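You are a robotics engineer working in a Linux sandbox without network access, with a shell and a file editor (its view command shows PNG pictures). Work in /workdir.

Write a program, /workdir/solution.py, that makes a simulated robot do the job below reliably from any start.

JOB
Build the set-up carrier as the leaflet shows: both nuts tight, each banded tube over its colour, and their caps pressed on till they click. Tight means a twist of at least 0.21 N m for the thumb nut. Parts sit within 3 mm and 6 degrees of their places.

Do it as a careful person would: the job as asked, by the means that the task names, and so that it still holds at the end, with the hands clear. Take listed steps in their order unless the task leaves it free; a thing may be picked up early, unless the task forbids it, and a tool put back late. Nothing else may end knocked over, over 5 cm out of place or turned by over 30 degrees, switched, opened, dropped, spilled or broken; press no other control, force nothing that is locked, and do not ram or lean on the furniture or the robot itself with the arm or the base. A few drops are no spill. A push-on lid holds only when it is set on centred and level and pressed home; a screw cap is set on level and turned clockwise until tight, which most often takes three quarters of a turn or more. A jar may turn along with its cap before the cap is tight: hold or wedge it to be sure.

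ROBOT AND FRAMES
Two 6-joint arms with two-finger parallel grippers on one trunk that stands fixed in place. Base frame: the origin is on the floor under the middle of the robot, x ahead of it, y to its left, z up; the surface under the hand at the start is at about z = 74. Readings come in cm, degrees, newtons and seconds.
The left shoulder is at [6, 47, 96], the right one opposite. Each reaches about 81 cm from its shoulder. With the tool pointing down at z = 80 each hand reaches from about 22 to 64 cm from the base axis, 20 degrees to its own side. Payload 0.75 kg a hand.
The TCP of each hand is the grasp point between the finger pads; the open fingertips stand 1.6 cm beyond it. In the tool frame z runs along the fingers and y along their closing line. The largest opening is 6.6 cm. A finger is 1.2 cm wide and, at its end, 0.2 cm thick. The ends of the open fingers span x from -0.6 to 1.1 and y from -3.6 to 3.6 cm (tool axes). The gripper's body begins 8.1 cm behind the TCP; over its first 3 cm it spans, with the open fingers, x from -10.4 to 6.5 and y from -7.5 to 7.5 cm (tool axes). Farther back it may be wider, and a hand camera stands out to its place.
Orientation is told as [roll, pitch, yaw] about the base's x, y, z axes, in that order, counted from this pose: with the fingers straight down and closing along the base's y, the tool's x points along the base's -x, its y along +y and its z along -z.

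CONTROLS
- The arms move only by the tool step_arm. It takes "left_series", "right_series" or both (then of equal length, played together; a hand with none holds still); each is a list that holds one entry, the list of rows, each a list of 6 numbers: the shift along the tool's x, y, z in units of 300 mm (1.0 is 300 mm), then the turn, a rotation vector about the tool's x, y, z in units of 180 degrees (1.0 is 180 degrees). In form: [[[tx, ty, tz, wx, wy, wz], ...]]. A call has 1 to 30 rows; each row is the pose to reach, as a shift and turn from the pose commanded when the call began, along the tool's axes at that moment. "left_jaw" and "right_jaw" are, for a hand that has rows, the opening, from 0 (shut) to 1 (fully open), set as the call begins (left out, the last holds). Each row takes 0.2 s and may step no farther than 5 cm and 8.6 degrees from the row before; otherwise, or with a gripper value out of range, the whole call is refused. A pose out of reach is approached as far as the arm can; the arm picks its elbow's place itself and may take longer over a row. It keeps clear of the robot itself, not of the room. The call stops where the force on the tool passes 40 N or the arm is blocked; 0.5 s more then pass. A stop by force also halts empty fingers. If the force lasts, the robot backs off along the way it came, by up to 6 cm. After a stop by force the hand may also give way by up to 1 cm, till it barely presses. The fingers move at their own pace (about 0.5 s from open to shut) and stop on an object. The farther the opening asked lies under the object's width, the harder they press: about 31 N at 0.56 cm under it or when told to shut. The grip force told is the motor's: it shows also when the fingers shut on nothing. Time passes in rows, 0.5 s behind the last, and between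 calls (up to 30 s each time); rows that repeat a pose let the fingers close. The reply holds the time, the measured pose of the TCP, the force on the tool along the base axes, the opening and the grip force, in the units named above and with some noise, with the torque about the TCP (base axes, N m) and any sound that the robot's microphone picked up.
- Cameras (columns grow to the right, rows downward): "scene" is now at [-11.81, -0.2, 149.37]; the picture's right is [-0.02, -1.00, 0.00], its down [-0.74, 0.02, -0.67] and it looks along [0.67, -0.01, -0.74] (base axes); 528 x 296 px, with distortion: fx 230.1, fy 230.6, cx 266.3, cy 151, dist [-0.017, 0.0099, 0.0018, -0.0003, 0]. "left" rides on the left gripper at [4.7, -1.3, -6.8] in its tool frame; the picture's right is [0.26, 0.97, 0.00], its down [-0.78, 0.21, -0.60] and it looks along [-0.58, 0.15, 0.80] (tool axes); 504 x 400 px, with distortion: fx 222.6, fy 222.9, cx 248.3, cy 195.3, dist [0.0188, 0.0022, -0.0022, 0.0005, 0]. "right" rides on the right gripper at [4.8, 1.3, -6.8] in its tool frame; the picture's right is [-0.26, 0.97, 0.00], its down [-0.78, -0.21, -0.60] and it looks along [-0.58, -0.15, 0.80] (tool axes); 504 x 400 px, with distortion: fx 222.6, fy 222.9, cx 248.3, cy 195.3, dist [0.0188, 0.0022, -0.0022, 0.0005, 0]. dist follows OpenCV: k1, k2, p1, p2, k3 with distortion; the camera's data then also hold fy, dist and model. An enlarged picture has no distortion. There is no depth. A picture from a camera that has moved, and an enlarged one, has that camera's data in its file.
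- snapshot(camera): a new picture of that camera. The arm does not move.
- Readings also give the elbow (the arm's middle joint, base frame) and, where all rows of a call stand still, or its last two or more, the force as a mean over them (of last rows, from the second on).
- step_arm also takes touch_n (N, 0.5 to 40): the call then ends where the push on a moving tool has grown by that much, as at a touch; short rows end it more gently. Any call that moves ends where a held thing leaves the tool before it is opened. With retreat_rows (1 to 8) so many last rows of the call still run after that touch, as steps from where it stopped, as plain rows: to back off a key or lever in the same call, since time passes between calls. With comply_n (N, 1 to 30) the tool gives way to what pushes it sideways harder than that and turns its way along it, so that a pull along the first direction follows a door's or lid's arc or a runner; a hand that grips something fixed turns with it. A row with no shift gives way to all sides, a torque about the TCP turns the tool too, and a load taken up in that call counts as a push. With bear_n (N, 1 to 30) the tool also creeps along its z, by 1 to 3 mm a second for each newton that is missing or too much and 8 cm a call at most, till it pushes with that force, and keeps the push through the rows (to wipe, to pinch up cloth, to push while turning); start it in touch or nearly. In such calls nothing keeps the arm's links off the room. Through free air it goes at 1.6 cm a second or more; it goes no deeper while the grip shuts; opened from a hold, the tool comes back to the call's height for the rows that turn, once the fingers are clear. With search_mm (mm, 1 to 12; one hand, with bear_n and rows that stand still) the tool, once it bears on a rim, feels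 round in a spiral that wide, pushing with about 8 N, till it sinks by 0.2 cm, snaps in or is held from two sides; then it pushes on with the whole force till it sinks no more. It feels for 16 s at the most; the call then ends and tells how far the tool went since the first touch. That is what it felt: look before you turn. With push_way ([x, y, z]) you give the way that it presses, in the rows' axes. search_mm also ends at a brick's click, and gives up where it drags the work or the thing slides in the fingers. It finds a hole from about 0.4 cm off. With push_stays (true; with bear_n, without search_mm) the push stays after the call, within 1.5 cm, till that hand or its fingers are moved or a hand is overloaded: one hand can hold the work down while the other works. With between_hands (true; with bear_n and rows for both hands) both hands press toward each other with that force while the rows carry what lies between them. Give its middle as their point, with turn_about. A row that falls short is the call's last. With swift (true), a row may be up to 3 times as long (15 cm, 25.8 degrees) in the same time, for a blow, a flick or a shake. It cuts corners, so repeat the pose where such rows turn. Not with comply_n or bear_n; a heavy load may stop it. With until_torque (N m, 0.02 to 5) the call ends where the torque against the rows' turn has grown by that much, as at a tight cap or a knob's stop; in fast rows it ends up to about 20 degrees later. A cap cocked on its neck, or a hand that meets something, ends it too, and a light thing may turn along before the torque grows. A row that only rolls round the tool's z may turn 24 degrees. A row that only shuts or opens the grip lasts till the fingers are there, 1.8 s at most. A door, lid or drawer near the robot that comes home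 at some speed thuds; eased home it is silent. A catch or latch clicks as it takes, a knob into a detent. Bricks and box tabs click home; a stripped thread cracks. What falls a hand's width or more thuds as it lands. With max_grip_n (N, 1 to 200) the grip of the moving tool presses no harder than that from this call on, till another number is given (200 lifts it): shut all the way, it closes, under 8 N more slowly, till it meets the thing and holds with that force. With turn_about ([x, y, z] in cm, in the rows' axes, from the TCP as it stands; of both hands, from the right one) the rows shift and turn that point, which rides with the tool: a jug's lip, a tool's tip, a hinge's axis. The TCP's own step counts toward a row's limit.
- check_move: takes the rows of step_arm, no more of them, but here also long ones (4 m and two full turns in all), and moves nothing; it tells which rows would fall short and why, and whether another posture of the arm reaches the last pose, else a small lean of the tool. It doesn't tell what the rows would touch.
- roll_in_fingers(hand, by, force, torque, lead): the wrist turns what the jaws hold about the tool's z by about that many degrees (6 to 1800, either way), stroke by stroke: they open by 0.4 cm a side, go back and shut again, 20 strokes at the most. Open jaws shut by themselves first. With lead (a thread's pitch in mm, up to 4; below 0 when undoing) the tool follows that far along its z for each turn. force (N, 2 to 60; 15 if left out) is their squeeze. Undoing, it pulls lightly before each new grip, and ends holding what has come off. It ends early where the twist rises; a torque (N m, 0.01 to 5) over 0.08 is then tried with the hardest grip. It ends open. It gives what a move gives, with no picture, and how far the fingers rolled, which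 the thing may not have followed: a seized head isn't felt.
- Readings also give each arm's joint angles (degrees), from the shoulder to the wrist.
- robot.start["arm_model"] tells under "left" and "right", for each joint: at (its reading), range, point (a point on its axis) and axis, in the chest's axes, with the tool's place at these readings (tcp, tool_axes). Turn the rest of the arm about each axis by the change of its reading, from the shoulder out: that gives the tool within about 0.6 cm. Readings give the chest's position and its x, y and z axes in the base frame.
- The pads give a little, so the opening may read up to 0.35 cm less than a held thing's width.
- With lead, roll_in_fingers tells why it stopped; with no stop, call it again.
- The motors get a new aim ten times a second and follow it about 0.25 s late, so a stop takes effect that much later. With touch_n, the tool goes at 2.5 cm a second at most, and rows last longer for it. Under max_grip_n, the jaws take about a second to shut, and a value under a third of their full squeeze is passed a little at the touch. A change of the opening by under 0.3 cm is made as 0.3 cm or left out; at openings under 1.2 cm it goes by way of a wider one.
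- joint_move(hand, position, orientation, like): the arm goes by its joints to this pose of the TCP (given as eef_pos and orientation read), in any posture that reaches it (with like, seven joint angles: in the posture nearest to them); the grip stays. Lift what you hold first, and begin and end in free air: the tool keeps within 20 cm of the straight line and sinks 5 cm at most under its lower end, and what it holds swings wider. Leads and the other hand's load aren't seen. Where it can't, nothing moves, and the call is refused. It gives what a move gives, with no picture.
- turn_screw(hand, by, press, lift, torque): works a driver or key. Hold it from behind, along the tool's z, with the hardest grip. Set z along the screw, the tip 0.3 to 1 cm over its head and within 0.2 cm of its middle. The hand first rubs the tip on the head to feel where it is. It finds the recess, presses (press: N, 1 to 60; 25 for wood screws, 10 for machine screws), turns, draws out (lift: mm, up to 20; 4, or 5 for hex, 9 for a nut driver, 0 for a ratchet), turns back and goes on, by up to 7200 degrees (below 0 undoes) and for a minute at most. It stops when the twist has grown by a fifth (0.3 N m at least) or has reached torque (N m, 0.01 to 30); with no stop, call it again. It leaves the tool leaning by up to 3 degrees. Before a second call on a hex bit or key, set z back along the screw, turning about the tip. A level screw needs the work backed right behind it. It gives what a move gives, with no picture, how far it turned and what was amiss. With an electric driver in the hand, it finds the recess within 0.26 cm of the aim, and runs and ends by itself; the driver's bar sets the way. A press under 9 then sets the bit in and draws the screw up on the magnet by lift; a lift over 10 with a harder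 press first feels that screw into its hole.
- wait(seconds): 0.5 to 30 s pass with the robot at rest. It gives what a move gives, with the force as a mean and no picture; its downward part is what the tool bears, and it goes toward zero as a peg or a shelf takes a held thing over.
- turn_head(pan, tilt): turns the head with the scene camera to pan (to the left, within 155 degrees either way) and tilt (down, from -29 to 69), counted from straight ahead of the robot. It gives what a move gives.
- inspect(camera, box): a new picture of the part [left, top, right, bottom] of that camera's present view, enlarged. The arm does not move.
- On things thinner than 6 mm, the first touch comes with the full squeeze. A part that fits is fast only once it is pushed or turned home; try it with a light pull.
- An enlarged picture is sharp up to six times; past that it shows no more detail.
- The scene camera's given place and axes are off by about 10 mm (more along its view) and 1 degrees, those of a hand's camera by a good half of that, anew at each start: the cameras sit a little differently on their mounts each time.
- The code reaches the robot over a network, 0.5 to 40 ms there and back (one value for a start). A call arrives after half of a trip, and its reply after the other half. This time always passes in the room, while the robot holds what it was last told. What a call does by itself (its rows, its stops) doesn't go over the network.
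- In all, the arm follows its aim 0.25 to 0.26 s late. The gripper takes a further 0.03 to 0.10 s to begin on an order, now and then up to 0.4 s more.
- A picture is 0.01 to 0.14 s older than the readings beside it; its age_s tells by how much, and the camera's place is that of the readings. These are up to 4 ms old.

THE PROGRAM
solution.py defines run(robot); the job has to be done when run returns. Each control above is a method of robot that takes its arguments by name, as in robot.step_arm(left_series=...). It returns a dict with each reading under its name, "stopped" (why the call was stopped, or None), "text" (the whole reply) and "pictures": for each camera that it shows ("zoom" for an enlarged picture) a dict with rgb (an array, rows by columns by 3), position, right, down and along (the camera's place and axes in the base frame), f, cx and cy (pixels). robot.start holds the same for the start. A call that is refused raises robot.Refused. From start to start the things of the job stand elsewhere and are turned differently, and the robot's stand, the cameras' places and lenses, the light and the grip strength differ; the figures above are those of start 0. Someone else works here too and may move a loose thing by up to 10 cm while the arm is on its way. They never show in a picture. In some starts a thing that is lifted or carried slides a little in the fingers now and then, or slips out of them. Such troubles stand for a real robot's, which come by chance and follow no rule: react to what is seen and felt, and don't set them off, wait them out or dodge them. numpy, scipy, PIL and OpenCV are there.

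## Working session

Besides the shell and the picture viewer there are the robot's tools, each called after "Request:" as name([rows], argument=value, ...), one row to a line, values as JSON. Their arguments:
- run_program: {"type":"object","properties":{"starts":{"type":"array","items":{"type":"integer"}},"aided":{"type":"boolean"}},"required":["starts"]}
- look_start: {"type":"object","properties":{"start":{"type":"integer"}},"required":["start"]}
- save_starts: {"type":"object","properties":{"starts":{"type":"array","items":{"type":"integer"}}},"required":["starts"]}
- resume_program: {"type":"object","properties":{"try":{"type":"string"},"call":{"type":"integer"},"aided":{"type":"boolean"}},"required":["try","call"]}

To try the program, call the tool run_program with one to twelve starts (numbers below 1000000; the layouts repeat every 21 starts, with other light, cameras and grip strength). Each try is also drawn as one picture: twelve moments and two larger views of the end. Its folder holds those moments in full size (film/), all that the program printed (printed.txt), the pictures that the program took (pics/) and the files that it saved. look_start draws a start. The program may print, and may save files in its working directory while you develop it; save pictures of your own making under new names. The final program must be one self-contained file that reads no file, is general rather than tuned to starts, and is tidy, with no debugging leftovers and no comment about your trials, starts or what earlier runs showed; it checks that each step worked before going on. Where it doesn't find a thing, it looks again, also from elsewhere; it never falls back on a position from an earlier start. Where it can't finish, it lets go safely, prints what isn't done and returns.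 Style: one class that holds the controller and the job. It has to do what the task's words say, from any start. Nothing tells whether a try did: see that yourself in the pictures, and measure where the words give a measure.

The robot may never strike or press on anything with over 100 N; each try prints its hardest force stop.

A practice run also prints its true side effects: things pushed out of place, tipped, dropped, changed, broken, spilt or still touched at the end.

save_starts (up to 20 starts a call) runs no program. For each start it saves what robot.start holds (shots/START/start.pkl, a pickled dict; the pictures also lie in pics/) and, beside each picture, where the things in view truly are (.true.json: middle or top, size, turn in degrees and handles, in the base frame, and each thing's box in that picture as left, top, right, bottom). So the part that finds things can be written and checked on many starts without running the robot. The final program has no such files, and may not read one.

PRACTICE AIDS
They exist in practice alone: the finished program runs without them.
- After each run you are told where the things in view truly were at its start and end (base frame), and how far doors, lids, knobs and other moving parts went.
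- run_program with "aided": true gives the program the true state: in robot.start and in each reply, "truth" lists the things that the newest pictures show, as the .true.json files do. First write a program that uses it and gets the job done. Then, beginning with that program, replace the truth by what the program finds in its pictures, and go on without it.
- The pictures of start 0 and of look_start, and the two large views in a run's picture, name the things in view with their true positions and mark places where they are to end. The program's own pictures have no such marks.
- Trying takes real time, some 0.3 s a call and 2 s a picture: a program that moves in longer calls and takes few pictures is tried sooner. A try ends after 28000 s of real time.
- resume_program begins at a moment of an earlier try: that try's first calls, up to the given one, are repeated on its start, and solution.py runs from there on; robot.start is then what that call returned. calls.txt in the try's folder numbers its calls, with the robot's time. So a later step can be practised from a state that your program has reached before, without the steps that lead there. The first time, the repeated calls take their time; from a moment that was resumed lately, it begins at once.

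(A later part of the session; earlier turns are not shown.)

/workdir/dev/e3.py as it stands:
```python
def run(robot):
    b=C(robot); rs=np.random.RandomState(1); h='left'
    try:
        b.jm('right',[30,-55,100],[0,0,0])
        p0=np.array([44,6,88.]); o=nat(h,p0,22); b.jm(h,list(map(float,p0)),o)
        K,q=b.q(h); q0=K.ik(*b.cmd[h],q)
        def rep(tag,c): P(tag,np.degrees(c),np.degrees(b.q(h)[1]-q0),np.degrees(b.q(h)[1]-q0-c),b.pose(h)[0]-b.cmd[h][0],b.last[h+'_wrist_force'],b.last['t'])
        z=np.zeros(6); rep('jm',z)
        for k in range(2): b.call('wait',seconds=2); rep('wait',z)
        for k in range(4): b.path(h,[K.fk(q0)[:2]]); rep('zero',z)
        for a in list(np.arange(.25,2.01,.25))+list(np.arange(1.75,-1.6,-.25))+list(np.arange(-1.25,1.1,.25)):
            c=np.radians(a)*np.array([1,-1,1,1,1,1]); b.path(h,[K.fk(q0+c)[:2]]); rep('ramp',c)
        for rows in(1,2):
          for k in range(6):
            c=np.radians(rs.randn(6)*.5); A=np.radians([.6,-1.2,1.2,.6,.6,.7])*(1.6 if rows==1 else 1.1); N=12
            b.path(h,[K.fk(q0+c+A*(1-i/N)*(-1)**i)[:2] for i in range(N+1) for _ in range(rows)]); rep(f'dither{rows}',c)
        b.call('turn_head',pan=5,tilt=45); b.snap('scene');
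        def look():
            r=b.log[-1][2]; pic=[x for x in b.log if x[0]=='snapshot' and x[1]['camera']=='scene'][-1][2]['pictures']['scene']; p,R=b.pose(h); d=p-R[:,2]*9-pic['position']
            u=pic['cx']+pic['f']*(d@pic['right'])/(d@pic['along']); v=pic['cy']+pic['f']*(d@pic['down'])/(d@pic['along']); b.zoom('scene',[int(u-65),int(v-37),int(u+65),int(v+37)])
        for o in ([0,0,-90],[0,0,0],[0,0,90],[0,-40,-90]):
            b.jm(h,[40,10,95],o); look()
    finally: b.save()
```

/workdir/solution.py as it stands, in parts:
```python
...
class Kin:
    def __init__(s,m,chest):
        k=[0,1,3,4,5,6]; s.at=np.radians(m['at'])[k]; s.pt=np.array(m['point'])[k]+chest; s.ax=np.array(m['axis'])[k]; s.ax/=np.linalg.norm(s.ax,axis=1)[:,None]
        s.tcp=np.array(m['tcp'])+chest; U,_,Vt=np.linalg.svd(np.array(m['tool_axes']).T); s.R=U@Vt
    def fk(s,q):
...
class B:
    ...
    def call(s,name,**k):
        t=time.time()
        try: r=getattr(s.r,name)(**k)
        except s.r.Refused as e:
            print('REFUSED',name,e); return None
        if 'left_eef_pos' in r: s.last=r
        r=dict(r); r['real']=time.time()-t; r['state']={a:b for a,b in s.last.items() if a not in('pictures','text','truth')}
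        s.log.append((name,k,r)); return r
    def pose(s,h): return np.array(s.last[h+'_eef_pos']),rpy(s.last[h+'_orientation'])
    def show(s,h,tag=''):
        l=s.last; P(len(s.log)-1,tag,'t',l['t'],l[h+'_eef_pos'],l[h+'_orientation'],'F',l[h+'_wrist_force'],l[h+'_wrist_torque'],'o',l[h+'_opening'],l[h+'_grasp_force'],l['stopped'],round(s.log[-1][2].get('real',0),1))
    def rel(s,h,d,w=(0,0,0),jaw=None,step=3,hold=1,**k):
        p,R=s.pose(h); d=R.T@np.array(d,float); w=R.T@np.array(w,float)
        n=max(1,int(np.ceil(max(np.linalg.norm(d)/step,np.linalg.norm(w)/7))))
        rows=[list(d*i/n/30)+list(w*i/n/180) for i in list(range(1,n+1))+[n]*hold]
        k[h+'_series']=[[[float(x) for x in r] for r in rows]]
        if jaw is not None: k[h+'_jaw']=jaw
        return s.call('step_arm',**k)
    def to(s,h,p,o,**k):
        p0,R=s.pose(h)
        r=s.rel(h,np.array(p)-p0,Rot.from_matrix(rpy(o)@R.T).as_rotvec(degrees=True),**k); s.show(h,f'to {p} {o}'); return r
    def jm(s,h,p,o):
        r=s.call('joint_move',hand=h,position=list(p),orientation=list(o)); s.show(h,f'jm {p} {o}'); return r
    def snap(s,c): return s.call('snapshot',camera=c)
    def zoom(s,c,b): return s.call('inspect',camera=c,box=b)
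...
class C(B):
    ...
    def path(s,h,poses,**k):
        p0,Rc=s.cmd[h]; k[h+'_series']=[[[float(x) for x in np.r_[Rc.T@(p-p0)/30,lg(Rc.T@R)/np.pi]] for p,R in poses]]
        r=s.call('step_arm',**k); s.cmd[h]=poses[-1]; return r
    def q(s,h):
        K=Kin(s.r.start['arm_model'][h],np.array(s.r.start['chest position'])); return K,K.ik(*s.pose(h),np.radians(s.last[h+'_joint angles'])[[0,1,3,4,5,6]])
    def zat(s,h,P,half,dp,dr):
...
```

View /workdir/v/a.png

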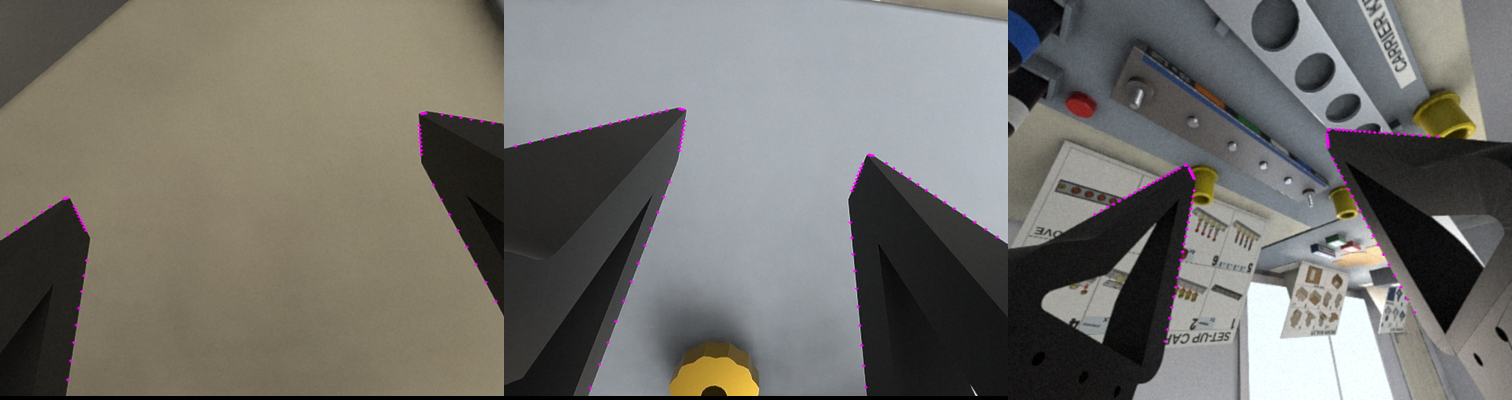

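```bash
mkdir -p /workdir/src; cd /workdir/src; cat > a_head.py <<'E'
"""Builds the set-up carrier: cups, keeper plate, thumb nuts, tubes, caps.

Lengths are in cm and poses are 4 x 4 matrices. The working frame lies on the kit
board under the middle of the carrier: x away from the robot, y to the left, z up.
Every picture is matched to the kit's edges, which keeps each arm's calibration up
to date, and every part is measured where it lies, in the fingers and in its place.
"""
from types import SimpleNamespace as Bag

import cv2
import numpy as np
from scipy.spatial import ConvexHull
from scipy.spatial.transform import Rotation

DEG = np.pi / 180
X, Y, Z = np.eye(3)
DOWN = np.diag([-1.0, 1.0, -1.0])
JOINTS = [0, 1, 3, 4, 5, 6]
UPPER_ARM, FOREARM, HAND, ELBOW_KINK = 30.59, 30.0, 20.0, 11.31 * DEG
FRICTION = np.array([0.28, 0.62, 0.30, 0.14, 0.17, 0.28]) * DEG
SAG = np.array([0.0, 0.9, 0.4, 0.0, 0.15, 0.0]) * DEG

BOARD_HEIGHT, TABLE, BED, COLLAR, STUD_TOP = 74.9, -0.9, 1.8, 2.65, 5.0
BOARD = (-21.5, 11.5, -35.0, 35.0)
PINS = (9.3, 3.1, -3.1, -9.3)
STUDS = (15.5, -15.5)
HOLDERS = ((-1.5, -23.5), (-1.5, -30.5), (6.5, -23.5), (6.5, -30.5))
PLATE_REST = (-13.5, 0.0, 1.4)
PLATE_SIZE = (-2.8, 2.8, -17.0, 17.0, 0.0, 0.6)

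# Round parts: a stack of drums (radius, foot, top) and further rings (radius, height).
SHAPES = {
    "cup": Bag(drums=((2.5, 0, 0.6), (2.0, 0.6, 5.3), (1.8, 5.3, 5.5)),
               rings=((1.3, 5.3), (1.5, 5.5)), rough=0.0),
    "nut": Bag(drums=((1.44, 0.3, 1.6),), rings=((0.43, 1.6),), rough=0.08),
    "cap": Bag(drums=((1.4, 0, 0.2), (1.33, 0.2, 1.28), (1.22, 1.28, 1.4)), rings=(), rough=0.0),
    "tube": Bag(drums=((1.25, 0.2, 5.75), (1.26, 5.75, 8.25), (1.25, 8.25, 8.8), (1.03, 8.8, 11.0)),
                rings=(), rough=0.0),
    "pin": Bag(drums=((0.7, 0, 0.5), (0.5, 0.5, 0.7)), rings=(), rough=0.0),
    "stud": Bag(drums=((1.2, 0, 0.85), (0.4, 0.85, 3.12)), rings=(), rough=0.0),
}

# Cross-sections of a finger in the tool frame: z, x from, x to, outwards from, outwards to.
FINGER = ((1.5, -0.13, 0.86, 0.0, 0.17), (-3.4, -1.9, 1.85, 0.48, 2.35),
          (-5.3, -2.7, 3.0, 0.65, 2.8), (-8.1, -2.7, 2.9, 0.65, 2.8))


def unit(v):
    return v / (np.linalg.norm(v, axis=-1, keepdims=True) + 1e-12)


def length(v):
    return float(np.linalg.norm(v))


def ramp(v, low, high):
    return np.clip((v - low) / (high - low), 0, 1)


def turn(w):
    return cv2.Rodrigues(np.asarray(w, float))[0]


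def frame(place=(0, 0, 0), axes=np.eye(3)):
    pose = np.eye(4)
    pose[:3, :3], pose[:3, 3] = axes, place
    return pose


def inverse(pose):
    return frame(-pose[:3, :3].T @ pose[:3, 3], pose[:3, :3].T)


def apply(pose, points):
    return np.asarray(points) @ pose[:3, :3].T + pose[:3, 3]


def shifted(pose, by):
    return frame(pose[:3, 3] + by, pose[:3, :3])


def nudged(pose, twist):
    return frame(pose[:3, 3] + twist[:3], turn(twist[3:]) @ pose[:3, :3])


def gap(to, start):
    """The shift and rotation vector that lead from one pose to another."""
    return np.r_[to[:3, 3] - start[:3, 3], Rotation.from_matrix(to[:3, :3] @ start[:3, :3].T).as_rotvec()]


def squared(axes):
    u, _, vt = np.linalg.svd(axes)
    return u @ vt


def tilt(pose):
    return float(np.arccos(np.clip(pose[2, 2], -1, 1))) / DEG


def upright(axis):
    """The smallest rotation that takes z to the given axis."""
    hinge = np.cross(Z, axis)
    return turn((unit(hinge) if length(hinge) > 1e-6 else X) * np.arctan2(length(hinge), axis[2]))


def leaning(yaw, lean):
    """Tool axes with the fingers leaning out along the yaw, both in degrees."""
    return turn(Z * yaw * DEG) @ turn(-Y * lean * DEG) @ DOWN


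def firmness(axes, place, angle):
    """Information matrix of a pose, from its spreads (cm, degrees) along the given axes."""
    both = np.kron(np.eye(2), axes)
    return both @ np.diag(np.r_[np.ones(3) * place, np.ones(3) * angle * DEG] ** -2.0) @ both.T


def ground(x, y):
    return np.where((x > BOARD[0]) & (x < BOARD[1]) & (np.abs(y) < BOARD[3]), 0.0, TABLE)


def height(kind):
    return SHAPES[kind].drums[-1][2]


def middle(part):
    return apply(part.pose, Z * (0.3 if part.kind == "plate" else height(part.kind) / 2))


# Edge samples are rows of: point (3), step to the next sample (3), weight, roughness.

def line(a, b, weight=1.0, step=0.4):
    a, b = np.array(a, float), np.array(b, float)
    n = max(2, int(length(b - a) / step))
    rows = np.zeros((n, 8))
    rows[:, :3], rows[:, 3:6], rows[:, 6] = a + np.outer((np.arange(n) + 0.5) / n, b - a), (b - a) / n, weight
    return rows


def ring(x, y, z, radius, rough=0.0):
    n = int(16 + 16 * radius)
    a = np.arange(n) * 2 * np.pi / n
    c, s = radius * np.cos(a), radius * np.sin(a)
    rows = np.zeros((n, 8))
    rows[:, 0], rows[:, 1], rows[:, 2] = x + c, y + s, z
    rows[:, 3], rows[:, 4], rows[:, 6], rows[:, 7] = -s * 2 * np.pi / n, c * 2 * np.pi / n, 1, rough
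    return rows


def oblong(x0, x1, y0, y1, z, eye=None):
    """A level outline. Seen from an eye, the rims over visible walls count less."""
    walls = [False] * 4 if eye is None else [eye[1] < y0, eye[0] > x1, eye[1] > y1, eye[0] < x0]
    corners = [(x0, y0, z), (x1, y0, z), (x1, y1, z), (x0, y1, z), (x0, y0, z)]
    return np.vstack([line(corners[i], corners[i + 1], 0.2 if walls[i] else 1.0) for i in range(4)])


def moved(pose, rows):
    return np.c_[apply(pose, rows[:, :3]), rows[:, 3:6] @ pose[:3, :3].T, rows[:, 6:]]


def part_edges(kind, pose, eye):
    eye = apply(inverse(pose), eye)
    if kind == "plate":
        rows = [oblong(-2.78, 2.78, -16.98, 16.98, 0.6, eye)]
        rows += [ring(0, y, 0.6, 2.07) for y in PINS] + [ring(0, y, 0.6, 0.47) for y in STUDS]
        return moved(pose, np.vstack(rows))
    shape = SHAPES[kind]
    rows = [ring(0, 0, z, r) for r, z in shape.rings]
    for i, (r, z0, z1) in enumerate(shape.drums):
        if i == 0 or r > shape.drums[i - 1][0] + 0.05:
            rows.append(ring(0, 0, z0, r, shape.rough))
        rows.append(ring(0, 0, z1, r, shape.rough))
        if z1 - z0 > 0.3 and length(eye[:2]) > r:
            for side in (1, -1):
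                a = np.arctan2(eye[1], eye[0]) + side * np.arccos(r / length(eye[:2]))
                foot = r * np.array([np.cos(a), np.sin(a), 0])
                rows.append(line(foot + z0 * Z, foot + z1 * Z, step=0.25))
                rows[-1][:, 7] = shape.rough
    return moved(pose, np.vstack(rows))


def finger_edges(opening):
    rows = []
    for side in (1, -1):
        near, far, back, outer, inner = (
            np.array([x, side * (opening / 2 + out), z]) for x, out, z in (
                (0.864, -0.01, 1.46), (-0.129, -0.01, 1.427), (0.864, 0.16, 1.46),
                (1.649, 1.939, -2.5), (-2.447, 0.638, -5.0)))
        rows += [line(near, far, step=0.08)[2:-2], line(back, outer, step=0.2)[1:], line(far, inner, step=0.3)[1:]]
    return np.vstack(rows)


# Solids are drums (radius, foot, top) or convex bodies (planes), each in a frame of its own.

def block(x0, x1, y0, y1, z0, z1, pose=np.eye(4)):
    planes = np.c_[np.vstack([-np.eye(3), np.eye(3)]), [x0, y0, z0, -x1, -y1, -z1]]
    return Bag(into=inverse(pose), planes=planes, drum=None)


def part_solids(kind, pose):
    if kind == "plate":
        return [block(*PLATE_SIZE, pose)]
    into = inverse(pose)
    return [Bag(into=into, planes=np.array([[0, 0, -1, z0], [0, 0, 1, -z1]]), drum=r)
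            for r, z0, z1 in SHAPES[kind].drums]


def finger_corners(opening, side):
    return np.array([[(x, side * (opening / 2 + out), z) for x in (x0, x1) for out in (u0, u1)]
                     for z, x0, x1, u0, u1 in FINGER])


def finger_solids(tool, opening):
    solids = []
    for side in (1, -1):
        corners = finger_corners(opening, side)
        for piece, margin in ((corners[:2], 0.1), (corners[1:], 0.2)):
            planes = np.unique(ConvexHull(piece.reshape(-1, 3)).equations.round(5), axis=0)
            solids.append(Bag(into=inverse(tool), planes=planes - [0, 0, 0, margin], drum=None))
    return solids


def hand_balls(opening, sign):
    """Balls (x, y, z, radius) that cover the hand in the tool frame."""
    balls = [(5.3, -1.4 * sign, -7.5, 1.6), (0, 0, -13, 3.5), (0, 0, -17, 3.5), (0, 0, -20, 3.5)]
    balls += [(x, y, -9.4, 1.4) for x in (-1.8, 0, 1.8) for y in np.linspace(-6.4, 6.4, 8)]
    balls += [(x, y, z, 1.6) for x in (-7.5, -10.5) for y in (-1, 1) for z in (-11.3, -13.5)]
    for side in (1, -1):
        corners = finger_corners(opening, side)
        for i, n in enumerate((7, 2, 2)):
            for t in np.arange(n) / n:
                level = corners[i] * (1 - t) + corners[i + 1] * t
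                balls += [(*p, 0.05) for p in np.vstack([level, (level[:2] + level[2:]) / 2])]
    return np.array(balls)


def pierced(solids, points, eye, beyond=False, inset=0.03):
    """Whether the lines from the points to the eye, or on beyond the points, cross a solid."""
    hit = np.zeros(len(points), bool)
    for solid in solids:
        p = apply(solid.into, points)
        d = apply(solid.into, eye) - p
        rate = d @ solid.planes[:, :3].T + 1e-12
        t = -(p @ solid.planes[:, :3].T + solid.planes[:, 3] + inset) / rate
        enter = np.maximum(np.where(rate < 0, t, -9).max(1), -9 if beyond else 0)
        leave = np.minimum(np.where(rate > 0, t, 9).min(1), 1)
        if solid.drum:
            a, b = (d[:, :2] ** 2).sum(1) + 1e-12, (p[:, :2] * d[:, :2]).sum(1)
            root = np.sqrt(np.maximum(b * b - a * ((p[:, :2] ** 2).sum(1) - (solid.drum - inset) ** 2), 0))
            enter, leave = np.maximum(enter, (-b - root) / a), np.minimum(leave, (root - b) / a)
        hit |= enter < leave
    return hit


def distance(solids, points):
    least = np.full(points.shape[:-1], 99.0)
    for solid in solids:
        p = apply(solid.into, points)
        out = p @ solid.planes[:, :3].T + solid.planes[:, 3]
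        if solid.drum:
            out = np.concatenate([out, np.hypot(p[..., :1], p[..., 1:2]) - solid.drum], -1)
        least = np.minimum(least, np.linalg.norm(np.maximum(out, 0), axis=-1) + np.minimum(out.max(-1), 0))
    return least


# Pictures.

def make_view(picture):
    rgb = cv2.GaussianBlur(picture["rgb"].astype(np.float32), (0, 0), 0.7)
    r, g, b = np.moveaxis(rgb, 2, 0)
    axes = squared(np.stack([picture[k] for k in ("right", "down", "along")], 1))
    return Bag(rgb=rgb, layers=np.dstack([(r + g + b) / 3, 1.5 * (r - g), 1.5 * (b - (r + g) / 2)]),
               pose=frame(picture["position"], axes), size=np.array(rgb.shape[1::-1]),
               focal=np.array([picture["f"], picture.get("fy", picture["f"])]),
               centre=np.array([picture["cx"], picture["cy"]]),
               dist=np.array(picture.get("dist", np.zeros(5)), float), fingers=[], tints={}, balance=np.ones(3))


def project(view, points):
    """Pixels of points, and whether they are in the picture."""
    c = (points - view.pose[:3, 3]) @ view.pose[:3, :3]
    depth = np.maximum(c[..., 2], 0.5)
    x, y = c[..., 0] / depth, c[..., 1] / depth
    k1, k2, p1, p2 = view.dist[:4]
    r = np.minimum(x * x + y * y, 4)
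    g = 1 + k1 * r + k2 * r * r
    uv = np.stack([x * g + 2 * p1 * x * y + p2 * (r + 2 * x * x),
                   y * g + 2 * p2 * x * y + p1 * (r + 2 * y * y)], -1) * view.focal + view.centre
    return uv, (c[..., 2] > 1.5) & (r < 4) & ((uv > 3) & (uv < view.size - 4)).all(-1)


def pixels(image, uv):
    u, v = np.moveaxis(np.rint(uv).astype(int), -1, 0)
    return image[np.clip(v, 0, image.shape[0] - 1), np.clip(u, 0, image.shape[1] - 1)]


def tint(view, kind):
    """How well each pixel has the colour of this kind of part, from 0 to 1."""
    if kind not in view.tints:
        r, g, b = np.moveaxis(view.rgb * view.balance, 2, 0)
        hue = (g - b) / np.maximum(r - b, 1)
        if kind == "cap":
            share = ramp((r - g) / (r + 20), 0.2, 0.34) * ramp(hue, 0.34, 0.22)
        elif kind == "tube":
            share = ramp(np.maximum(r, b) / np.median(g), 0.65, 0.4)
        else:
            share = ramp((r - b) / (r + 15), 0.3, 0.48) * ramp(hue, 0.35, 0.5)
        view.tints[kind] = share.astype(np.float32)
    return view.tints[kind]


def match_edges(view, rows, span, pivot, layers=None):
    """Seeks an edge across each sample. Gives the Jacobian for a twist about the pivot,
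    the offsets and their tolerance in pixels, the samples' weights and the edges' clearness."""
    uv, inside = project(view, rows[:, :3])
    rows, uv = rows[inside], uv[inside]
    if not len(rows):
        return np.zeros((0, 10))
    along = project(view, rows[:, :3] + 0.05 * rows[:, 3:6])[0] - uv
    weight = rows[:, 6] * np.minimum(np.linalg.norm(along, axis=1) * 4, 1.5)
    normal = unit(along)[:, ::-1] * [1, -1]
    pace = 0.5 if span < 7 else 1.0
    t = np.arange(-span - 1, span + 1.01, pace)
    grid = (uv[:, None] + normal[:, None] * t[:, None]).astype(np.float32)
    profile = np.atleast_3d(cv2.remap(view.layers if layers is None else layers, grid, None, cv2.INTER_CUBIC,
                                      borderMode=cv2.BORDER_REPLICATE))
    slope = np.linalg.norm(profile[:, 2:] - profile[:, :-2], axis=2) / (2 * pace)
    before, here, after, t = slope[:, :-2], slope[:, 1:-1], slope[:, 2:], t[2:-2]
    peak = here * ((here >= before) & (here > after))
    best = np.arange(len(rows)), (np.sqrt(peak) * np.exp(-(t / span) ** 2)).argmax(1)
    offset = t[best[1]] + 0.5 * pace * np.clip(
        (before - after)[best] / np.minimum((before - 2 * here + after)[best], -1e-6), -1, 1)
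    c = (rows[:, :3] - view.pose[:3, 3]) @ view.pose[:3, :3]
    scale = view.focal[0] / c[:, 2]
    pull = np.c_[normal, -(normal * c[:, :2]).sum(1) / c[:, 2]] * scale[:, None] @ view.pose[:3, :3].T
    return np.c_[pull, np.cross(rows[:, :3] - pivot, pull), offset, 0.3 * span + rows[:, 7] * scale,
                 weight, ramp(peak[best], 1.5, 5.5)]


def solve_edges(matches, prior, pull):
    """The robust twist that lays the samples on their edges, given a prior that pulls by a twist."""
    jac, (offset, tolerance, weight, clear) = matches[:, :6], matches[:, 6:].T
    twist = np.zeros(6)
    for loose in (2.5, 1.5, 1, 1):
        miss = (offset - jac @ twist) / tolerance
        w = weight * clear / (1 + (miss / loose) ** 2) ** 2 / (1.5 * tolerance) ** 2
        info = jac.T @ (jac * w[:, None])
        twist = np.linalg.solve(info + prior, jac.T @ (w * offset) + prior @ pull)
    found = float((weight * clear * np.exp(-0.5 * miss ** 2)).sum())
    return Bag(twist=twist, info=info, found=found, sought=float(weight.sum()), share=found / (weight.sum() + 3))


# Arms.

def chain(arm, q):
    """The tool's pose and its Jacobian at these joint angles."""
    pose, axes, points = np.eye(4), np.zeros((6, 3)), np.zeros((6, 3))
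    for i in range(6):
        axes[i], points[i] = pose[:3, :3] @ arm.axes[i], apply(pose, arm.points[i])
        r = turn(arm.axes[i] * (q[i] - arm.zero[i]))
        pose = pose @ frame(arm.points[i] - r @ arm.points[i], r)
    pose = pose @ arm.tool
    return pose, np.vstack([np.cross(axes, pose[:3, 3] - points).T, axes.T])


def polish(arm, pose, q):
    for _ in range(3):
        now, jac = chain(arm, q)
        jac[3:] *= HAND
        q = q + np.linalg.solve(jac.T @ jac + 0.05 * np.eye(6), jac.T @ (gap(pose, now) * np.repeat([1, HAND], 3)))
    return q


def angles(arm, pose):
    """Joint angles that bring the tool to a pose of the base frame, or as near as the arm reaches."""
    wrist = pose[:3, 3] - HAND * pose[:3, 2] - arm.points[1]
    d = np.clip(length(wrist), 10, UPPER_ARM + FOREARM - 0.06)
    pose = shifted(pose, unit(wrist) * (d - length(wrist)))
    rise = np.arcsin(unit(wrist)[2]) + np.arccos((UPPER_ARM ** 2 + d * d - FOREARM ** 2) / (2 * UPPER_ARM * d))
    bend = np.arccos((d * d - UPPER_ARM ** 2 - FOREARM ** 2) / (2 * UPPER_ARM * FOREARM))
    heading = np.arctan2(wrist[1], wrist[0])
    forearm = turn(Z * heading) @ turn(Y * (np.pi / 2 - rise + bend))
    twist, pitch, roll = Rotation.from_matrix(forearm.T @ pose[:3, :3]).as_euler("ZYZ")
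    q = np.array([heading, np.pi / 2 - rise - ELBOW_KINK, bend + ELBOW_KINK, twist, pitch, roll])
    return polish(arm, pose, q * [-arm.sign, 1, 1, -arm.sign, 1, -arm.sign])


E
cat > b_core.py <<'E'
class CarrierBuilder:
    """The controller for both arms and the job."""

    def __init__(self, robot):
        self.robot = robot
        self.reading = robot.start
        self.heard = ""
        self.random = np.random.RandomState(0)
        self.board = np.eye(4)
        self.head_fix = np.eye(4)
        self.balance = {}
        self.plate = Bag(kind="plate", pose=frame(PLATE_REST), place="rest")
        self.tubes = [Bag(kind="tube", pose=frame((x, y, 0)), place="holder") for x, y in HOLDERS]
        self.parts = [self.plate] + self.tubes
        self.left, self.right = self.arms = [self.make_arm("left", 1), self.make_arm("right", -1)]

    # ---- Readings and calibration

    def make_arm(self, name, sign):
        """An arm's state holds its joint offsets, its camera's mounting error and the board's shift."""
        start = self.robot.start
        model, chest = start["arm_model"][name], frame(start["chest position"], np.array(start["chest axes"]).T)
        axes = squared(chest[:3, :3] @ np.array(model["tool_axes"]).T)
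        spread = np.r_[np.array([1.5, 0.8, 0.8, 3, 1.5, 2]) * DEG, [0.6] * 3, [0.6 * DEG] * 3, 1.8, 1.5, 0.4]
        arm = Bag(name=name, sign=sign, zero=np.array(model["at"])[JOINTS] * DEG,
                  limits=np.array(model["range"])[JOINTS] * DEG, points=apply(chest, model["point"])[JOINTS],
                  axes=unit(np.array(model["axis"])[JOINTS] @ chest[:3, :3].T),
                  tool=frame(apply(chest, model["tcp"]), axes), state=np.zeros(15), cov=np.diag(spread ** 2),
                  mount=inverse(frame(start[name + "_eef_pos"], axes)) @ make_view(start["pictures"][name]).pose,
                  sag=SAG.copy(), held=None, grip=None, parked=False)
        self.read_arm(arm)
        arm.command, arm.seen_at = arm.q - arm.sag, arm.q
        return arm

    def read_arm(self, arm):
        def value(key):
            return np.array(self.reading[f"{arm.name}_{key}"])
        pose = frame(value("eef_pos"), Rotation.from_euler("xyz", value("orientation") * DEG).as_matrix() @ DOWN)
        arm.q = polish(arm, pose, value("joint angles")[JOINTS] * DEG)
        arm.opening, arm.force = float(value("opening")), value("wrist_force")

    def call(self, control, **arguments):
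        reply = getattr(self.robot, control)(**arguments)
        if "left_eef_pos" in reply:
            self.reading = reply
            self.heard += reply["text"]
            for arm in self.arms:
                self.read_arm(arm)
                if arm.held:
                    arm.held.pose = self.tool(arm) @ arm.grip
        return reply

    def tool(self, arm, q=None, state=None):
        """Where the tool truly is at these readings."""
        state = arm.state if state is None else state
        return shifted(inverse(self.board) @ chain(arm, (arm.q if q is None else q) + state[:6])[0], state[12:])

    def camera(self, arm, q, state):
        return self.tool(arm, q, state) @ nudged(arm.mount, state[6:12])

    def joints(self, arm, pose):
        """The readings at which the tool truly has this pose."""
        return angles(arm, self.board @ shifted(pose, -arm.state[12:])) - arm.state[:6]

    def shoulder(self, arm):
        return apply(inverse(self.board), arm.points[1]) + arm.state[12:]

    def heading(self, arm, point):
        way = np.asarray(point) - self.shoulder(arm)
        return np.arctan2(way[1], way[0]) / DEG

    def stretch(self, arm, pose):
        return length(pose[:3, 3] - HAND * pose[:3, 2] - self.shoulder(arm))

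    @staticmethod
    def learn(arm, effect, info, twist):
        """Kalman update from a fit that has moved a pose, which depends on the state, by a twist."""
        spread = effect @ arm.cov @ effect.T
        arm.state = arm.state + arm.cov @ effect.T @ np.linalg.solve(spread, twist)
        arm.cov = np.linalg.inv(np.linalg.inv(arm.cov) + effect.T @ info @ effect)

    def fit_camera(self, sights, guess, cov, tries=1):
        """Finds the pose of a camera, common to all the sights (view, edges from an eye)."""
        prior = np.linalg.inv(cov)

        def descend(pose, spans, edges):
            for span in spans:
                for view, _ in sights:
                    view.pose = pose
                matches = np.vstack([match_edges(view, rows, span, pose[:3, 3])
                                     for (view, _), rows in zip(sights, edges)])
                matches[:, :6] *= -1
                fit = solve_edges(matches, prior, gap(guess, pose))
                pose = fit.pose = nudged(pose, fit.twist)
            miss = gap(pose, guess)
            fit.score = fit.found - 0.25 * fit.sought - 0.3 * miss @ prior @ miss
            return fit

        best = guess
        if tries > 1:
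            coarse = [model(guess[:3, 3])[::3] * [1, 1, 1, 3, 3, 3, 1, 1] for _, model in sights]
            scatter, fits = np.linalg.cholesky(cov), []
            for i in range(tries):
                around, width = (guess, min(i, 1)) if i < 0.7 * tries else (best, 0.3)
                fits.append(descend(nudged(around, width * scatter @ self.random.randn(6)), (18, 12, 8, 5, 3), coarse))
                best = max(fits, key=lambda f: f.score).pose
        return descend(best, (6, 4, 3, 2, 2), [model(best[:3, 3]) for _, model in sights])

    def fixed_solids(self):
        solids = [block(*BOARD, TABLE - 5, 0), block(-3.6, 3.6, -17.5, 17.5, 0, BED)]
        solids += [block(x - 1.8, x + 1.8, y - 1.8, y + 1.8, 0, 2.2) for x, y in HOLDERS]
        solids += [block(-17.6, -9.4, y - 0.5, y + 0.5, 0, 1.4) for y in (12.4, -12.4)]
        for kind, places in (("pin", PINS), ("stud", STUDS)):
            solids += [s for y in places for s in part_solids(kind, frame((0, y, BED)))]
        return solids

    def solids(self, *but):
        return self.fixed_solids() + [s for part in self.parts if not any(part is other for other in but)
                                      for s in part_solids(part.kind, part.pose)]

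    def landmarks(self, view, eye):
        """The edges of the fixed kit that can be seen from an eye."""
        rows = [oblong(-21.42, 11.45, -34.94, 34.94, 0, eye), oblong(-20.91, -19.3, -7.5, 7.5, 0.02),
                line((3.57, -17.5, BED), (3.57, 17.5, BED)), line((-2.81, -16.5, BED), (-2.81, 16.5, BED))]
        for side in (1, -1):
            end = side * 17.47
            rows += [line((-3.5, end, BED), (3.5, end, BED), 1 if side * eye[1] < 17.5 else 0.2),
                     line((-3.5, side * 16.5, BED), (-2.9, side * 16.5, BED))]
            rows += [line((-3.63, y + side * 2.02, 0.6), (-3.63, y + side * 2.02, 1.5)) for y in PINS]
        rows += [oblong(x - 1.77, x + 1.77, y - 1.77, y + 1.77, 2.2, eye) for x, y in HOLDERS]
        if self.plate.place != "set":
            rows += [part_edges("pin", frame((0, y, BED)), eye) for y in PINS]
        rows += [part_edges("stud", frame((0, y, BED)), eye) for y in STUDS]
        rows += [part_edges(p.kind, p.pose, eye) for p in self.parts
                 if p.place in ("rest", "set") and p.kind in ("plate", "cup")]
        rows = np.vstack(rows)
        rows = rows[unit(rows[:, :3] - eye) @ view.pose[:3, 2] > 0.45]
        return rows[~pierced(self.solids() + view.fingers, rows[:, :3], eye, inset=0.05)]

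    def set_balance(self, name, view):
        """White balance from the grey board."""
        x, y = np.mgrid[-18:11:1.0, -34:35:1.0].reshape(2, -1)
        points = np.c_[x, y, 0 * x]
        uv, inside = project(view, points)
        uv = uv[inside][~pierced(self.solids() + view.fingers, points[inside], view.pose[:3, 3])]
        if len(uv) > 150:
            grey = pixels(view.rgb, uv) + 1
            self.balance[name] = np.array([0.96, 1, 1.05]) / np.median(grey / grey[:, 1:2], axis=0)
        view.balance = self.balance.get(name, np.ones(3))

    def snap(self, arm):
        view = make_view(self.call("snapshot", camera=arm.name)["pictures"][arm.name])
        arm.q = view.q = polish(arm, view.pose @ inverse(arm.mount), arm.q)
        view.opening = arm.opening
        return view

    def look(self, arm, view=None, tries=1):
        """A hand camera's picture, placed by the kit's edges; it also refines the arm's calibration."""
        view = view or self.snap(arm)
        drift = 0.03 + 0.1 * min(np.abs(view.q - arm.seen_at).max() / (20 * DEG), 1)
        arm.cov[:6, :6] += np.diag((drift * DEG * np.array([0.5, 0.7, 0.7, 1, 1, 1])) ** 2)
        arm.seen_at = view.q
        view.pose = guess = self.camera(arm, view.q, arm.state)
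        view.fingers = finger_solids(self.tool(arm, view.q), view.opening)
        effect = np.stack([gap(self.camera(arm, view.q, arm.state + 1e-4 * e), guess) / 1e-4 for e in np.eye(15)], 1)
        cov, sights = effect @ arm.cov @ effect.T, [(view, lambda eye: self.landmarks(view, eye))]
        fit = self.fit_camera(sights, guess, cov, tries)
        if fit.share < 0.45 and fit.sought > 60:
            wide = self.fit_camera(sights, guess, 16 * cov, 20)
            if wide.share > fit.share + 0.12:
                fit, arm.cov = wide, 16 * arm.cov
        if fit.share > 0.35:
            self.learn(arm, effect, fit.info, gap(fit.pose, guess))
        view.fit, view.pose, view.tool = fit, self.camera(arm, view.q, arm.state), self.tool(arm, view.q)
        view.fingers = finger_solids(view.tool, view.opening)
        self.set_balance(arm.name, view)
        return view

    def calibrate(self, arm):
        """Finds the camera's mounting from the fingers, then the joints' offsets from the kit."""
        views = []
        for x, y, z, swing, lean, jaw in ((-11, 7, 19, 20, 5, 6.6), (-7, 14, 18, -35, 12, 6.6), (-14, 16, 19, 45, 0, 3),
                                          (-16, 4, 16, 0, 25, 4.5), (-6, 6, 16, 10, 20, 6.6)):
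            place = np.array([x, y * arm.sign, z], float)
            self.travel(arm, self.within_reach(arm, place, self.heading(arm, place) + swing * arm.sign, lean), jaw)
            views.append(self.snap(arm))
        sights = [(view, lambda eye, view=view: finger_edges(view.opening)) for view in views]
        fit = self.fit_camera(sights, arm.mount, arm.cov[6:12, 6:12], 60)
        self.learn(arm, np.eye(15)[6:12], fit.info / 4, gap(fit.pose, arm.mount))
        state, cov = arm.state, arm.cov
        for first in range(len(views)):
            arm.state, arm.cov = state.copy(), cov.copy()
            shares = [self.look(arm, view, 20 if i else 200).fit.share
                      for i, view in enumerate(views[first:] + views[:first])]
            if fit.share > 0.5 and sorted(shares)[1] > 0.45:
                return
        raise RuntimeError(f"the {arm.name} hand's camera does not make out the kit")

    # ---- Moving

    def play(self, arm, commands, jaw=None, **options):
        """Sends commanded joint angles as rows; tells whether they all ran."""
        for first in range(0, len(commands), 30):
            back = inverse(chain(arm, arm.command)[0])
            rows = [gap(back @ chain(arm, c)[0], np.eye(4)) / np.repeat([30, np.pi], 3)
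                    for c in commands[first:first + 30]]
            options[arm.name + "_series"] = [np.array(rows).tolist()]
            if jaw is not None:
                options[arm.name + "_jaw"] = float(np.clip(jaw / 6.6, 0, 1))
            stopped = self.call("step_arm", **options)["stopped"]
            arm.command = commands[first:first + 30][-1]
            if stopped or np.abs(arm.q - arm.sag - arm.command).max() > 8 * DEG:
                arm.command = arm.q - arm.sag
                return False
        return True

    def follow(self, arm, waypoints, pace=3.0, jaw=None, rest=0, free=True, **options):
        """Leads the joints through waypoints, commanding each ahead by its sag and friction."""
        arm.parked = False
        commands, q, way = [], arm.q, np.zeros(6)
        for goal in waypoints:
            stages = [chain(arm, q + (goal - q) * t)[0] for t in np.linspace(0, 1, 5)]
            steps = np.array([gap(b, a) for a, b in zip(stages, stages[1:])]).reshape(4, 2, 3)
            n = int(4 * (np.linalg.norm(steps, axis=2) / [pace, 6 * DEG]).max()) + 1
            way = np.clip((goal - q) / (0.06 * DEG), -1, 1)
            commands += [q + (goal - q) * (i + 1) / n - arm.sag + FRICTION * way for i in range(n)]
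            q = goal
        first = gap(chain(arm, commands[0])[0], chain(arm, arm.command)[0])
        n = int(max(length(first[:3]) / 4.5, length(first[3:]) / (7.5 * DEG))) + 1
        commands = [arm.command + (commands[0] - arm.command) * i / n for i in range(1, n)] + commands
        before = arm.q
        done = self.play(arm, commands + commands[-1:] * rest, jaw, **options)
        if done and free:
            lag, went = arm.q - arm.command, np.abs(arm.q - before)
            arm.sag = arm.sag + np.abs(way) * (0.4 + 0.5 * ramp(went, 3 * DEG, 10 * DEG)) * (
                lag + FRICTION * way - arm.sag)
            arm.sag = np.clip(arm.sag, lag - FRICTION - 0.3 * DEG, lag + FRICTION + 0.3 * DEG)
        return done

    def glide(self, arm, pose, pace=1.5, **options):
        """Moves the tool along a straight line."""
        start = self.tool(arm)
        way = gap(pose, start)
        n = int(length(way[:3]) / (0.95 * pace)) + 1
        return self.follow(arm, [self.joints(arm, nudged(start, way * (i + 1) / n)) for i in range(n)], pace, **options)

    def settle(self, arm, pose, point=(0, 0, 1), across=0.07, along=0.15, angle=1.0, rounds=10):
        """Corrects until a point that rides with the tool is where the pose puts it."""
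        for i in range(rounds + 1):
            now = self.tool(arm)
            miss, twist = apply(pose, point) - apply(now, point), gap(pose, now)[3:]
            slack = 1 + 0.1 * i
            if length(miss[:2]) < across * slack and abs(miss[2]) < along * slack and length(twist) < angle * DEG * slack:
                return True
            if i == rounds:
                break
            if length(twist) > 0.8 * angle * DEG:
                goal = self.joints(arm, pose)
            else:
                jac = np.stack([apply(self.tool(arm, arm.q + 1e-4 * e), point) - apply(now, point)
                                for e in np.eye(6)[:3]], 1) / 1e-4
                goal = arm.q + np.r_[np.linalg.solve(jac.T @ jac + np.eye(3), jac.T @ miss), 0, 0, 0]
            self.follow(arm, [goal])
        return False

    def set_jaw(self, arm, opening, rows=4, **options):
        self.play(arm, [arm.command] * rows, opening, **options)

    def clearance(self, arm, poses, opening, solids, load=None):
        """The least room that the hand, with further balls as its load, has at each of the poses."""
        balls = hand_balls(opening, arm.sign)
        if load is not None:
            balls = np.vstack([balls, load])
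        points = np.array([apply(pose, balls[:, :3]) for pose in poses])
        leaflet = 17 + 0.25 * points[..., 2] - points[..., 0] + np.maximum(np.abs(points[..., 1]) - 26, 0)
        room = np.minimum(distance(solids, points), np.minimum(leaflet, points[..., 2] - TABLE))
        return (room - balls[:, 3]).min(1)

    @staticmethod
    def load(arm):
        if not arm.held:
            return None
        if arm.held.kind == "plate":
            points = [(x, y, 0) for x in (-2.8, 0, 2.8) for y in np.linspace(-17, 17, 24)]
        else:
            r, top = max(SHAPES[arm.held.kind].drums)[0], height(arm.held.kind)
            points = np.vstack([ring(0, 0, z, r)[::4, :3] for z in np.linspace(0, top, int(top / 1.5) + 2)])
        return np.c_[apply(arm.grip, points), np.zeros(len(points))]

    def reaches(self, arm, pose, limit=59.4):
        if not 16 < self.stretch(arm, pose) < limit:
            return False
        q = self.joints(arm, pose)
        return bool((q > arm.limits[:, 0] + 5 * DEG).all() and (q < arm.limits[:, 1] - 5 * DEG).all()
                    and q[4] > 15 * DEG and abs(q[3]) < 85 * DEG)

    def within_reach(self, arm, place, yaw, lean):
        return self.drawn_in(arm, frame(place, leaning(yaw, lean)))

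    def drawn_in(self, arm, pose):
        """The pose, brought back towards the shoulder as far as the reach demands."""
        back = unit((self.shoulder(arm) - pose[:3, 3]) * [1, 1, 0])
        while self.stretch(arm, pose) > 60:
            pose = shifted(pose, 0.25 * back)
        return pose

    def travel(self, arm, pose, jaw=None):
        """Goes to a pose over the lowest way that is clear, with the other arm out of the way."""
        self.park(self.left if arm is self.right else self.right)
        self.cross(arm, pose, jaw)

    def cross(self, arm, pose, jaw=None):
        start, solids, load = self.tool(arm), self.solids(arm.held), self.load(arm)
        opening = max(arm.opening, jaw or 0)
        need = min(1.8, self.clearance(arm, [start, pose], opening, solids, load).min() - 0.1)
        if length(start[:2, 3] - pose[:2, 3]) > 4:
            need = max(need, 1.2)
        for level in np.arange(min(start[2, 3], pose[2, 3], 33), 34, 1.5):
            ends = [self.drawn_in(arm, shifted(p, Z * (level - p[2, 3]))) if level > p[2, 3] else p
                    for p in (start, pose)]
            a, b = (self.joints(arm, p) for p in ends)
            passed = [self.tool(arm, a + (b - a) * t) for t in np.linspace(0, 1, 30)]
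            if self.clearance(arm, passed, opening, solids, load).min() > need:
                break
        legs = [[self.joints(arm, nudged(p, gap(to, p) * t)) for t in np.linspace(0, 1, int(abs(to - p)[2, 3] / 2) + 2)[1:]]
                if to is not p else [] for p, to in ((start, ends[0]), (ends[1], pose))]
        if not self.follow(arm, legs[0] + [b] + legs[1], jaw=jaw, rest=1):
            return False
        if length(gap(pose, self.tool(arm))[:3]) > 0.8:
            self.follow(arm, [self.joints(arm, pose)])
        return True

    def park(self, arm):
        if not arm.parked:
            self.cross(arm, inverse(self.board) @ frame((28, 50 * arm.sign, 100), DOWN))
            arm.parked = True

    # ---- The head camera

    def head_view(self, points=None):
        """The head camera's picture, enlarged round the given points."""
        if points is None:
            self.scene = make_view(self.call("snapshot", camera="scene")["pictures"]["scene"])
            return self.scene
        uv = project(self.scene, apply(inverse(self.head_fix), points))[0]
        half = np.maximum(np.ptp(uv, axis=0) / self.scene.size, 1 / 6).max() * self.scene.size / 2
        centre = np.clip((uv.min(0) + uv.max(0)) / 2, half, self.scene.size - half)
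        box = np.clip(np.r_[centre - half, centre + half], 0, np.tile(self.scene.size, 2))
        view = make_view(self.call("inspect", camera="scene", box=[int(v) for v in box])["pictures"]["zoom"])
        view.given, view.pose = view.pose, self.head_fix @ view.pose
        return view

    def head_look(self, x0, x1, y0, y1, top=6):
        view = self.head_view(np.array([(x, y, z) for x in (x0, x1) for y in (y0, y1) for z in (TABLE, top)]))
        cov = np.diag(np.repeat([0.3, 0.15 * DEG], 3) ** 2)
        view.fit = self.fit_camera([(view, lambda eye: self.landmarks(view, eye))], view.pose, cov)
        view.pose = view.fit.pose
        self.set_balance("scene", view)
        return view

    def board_guesses(self, view):
        """Likely poses of the board, from the picture's edges as seen from above."""
        x, y = np.mgrid[5:100:0.5, -75:75:0.5]
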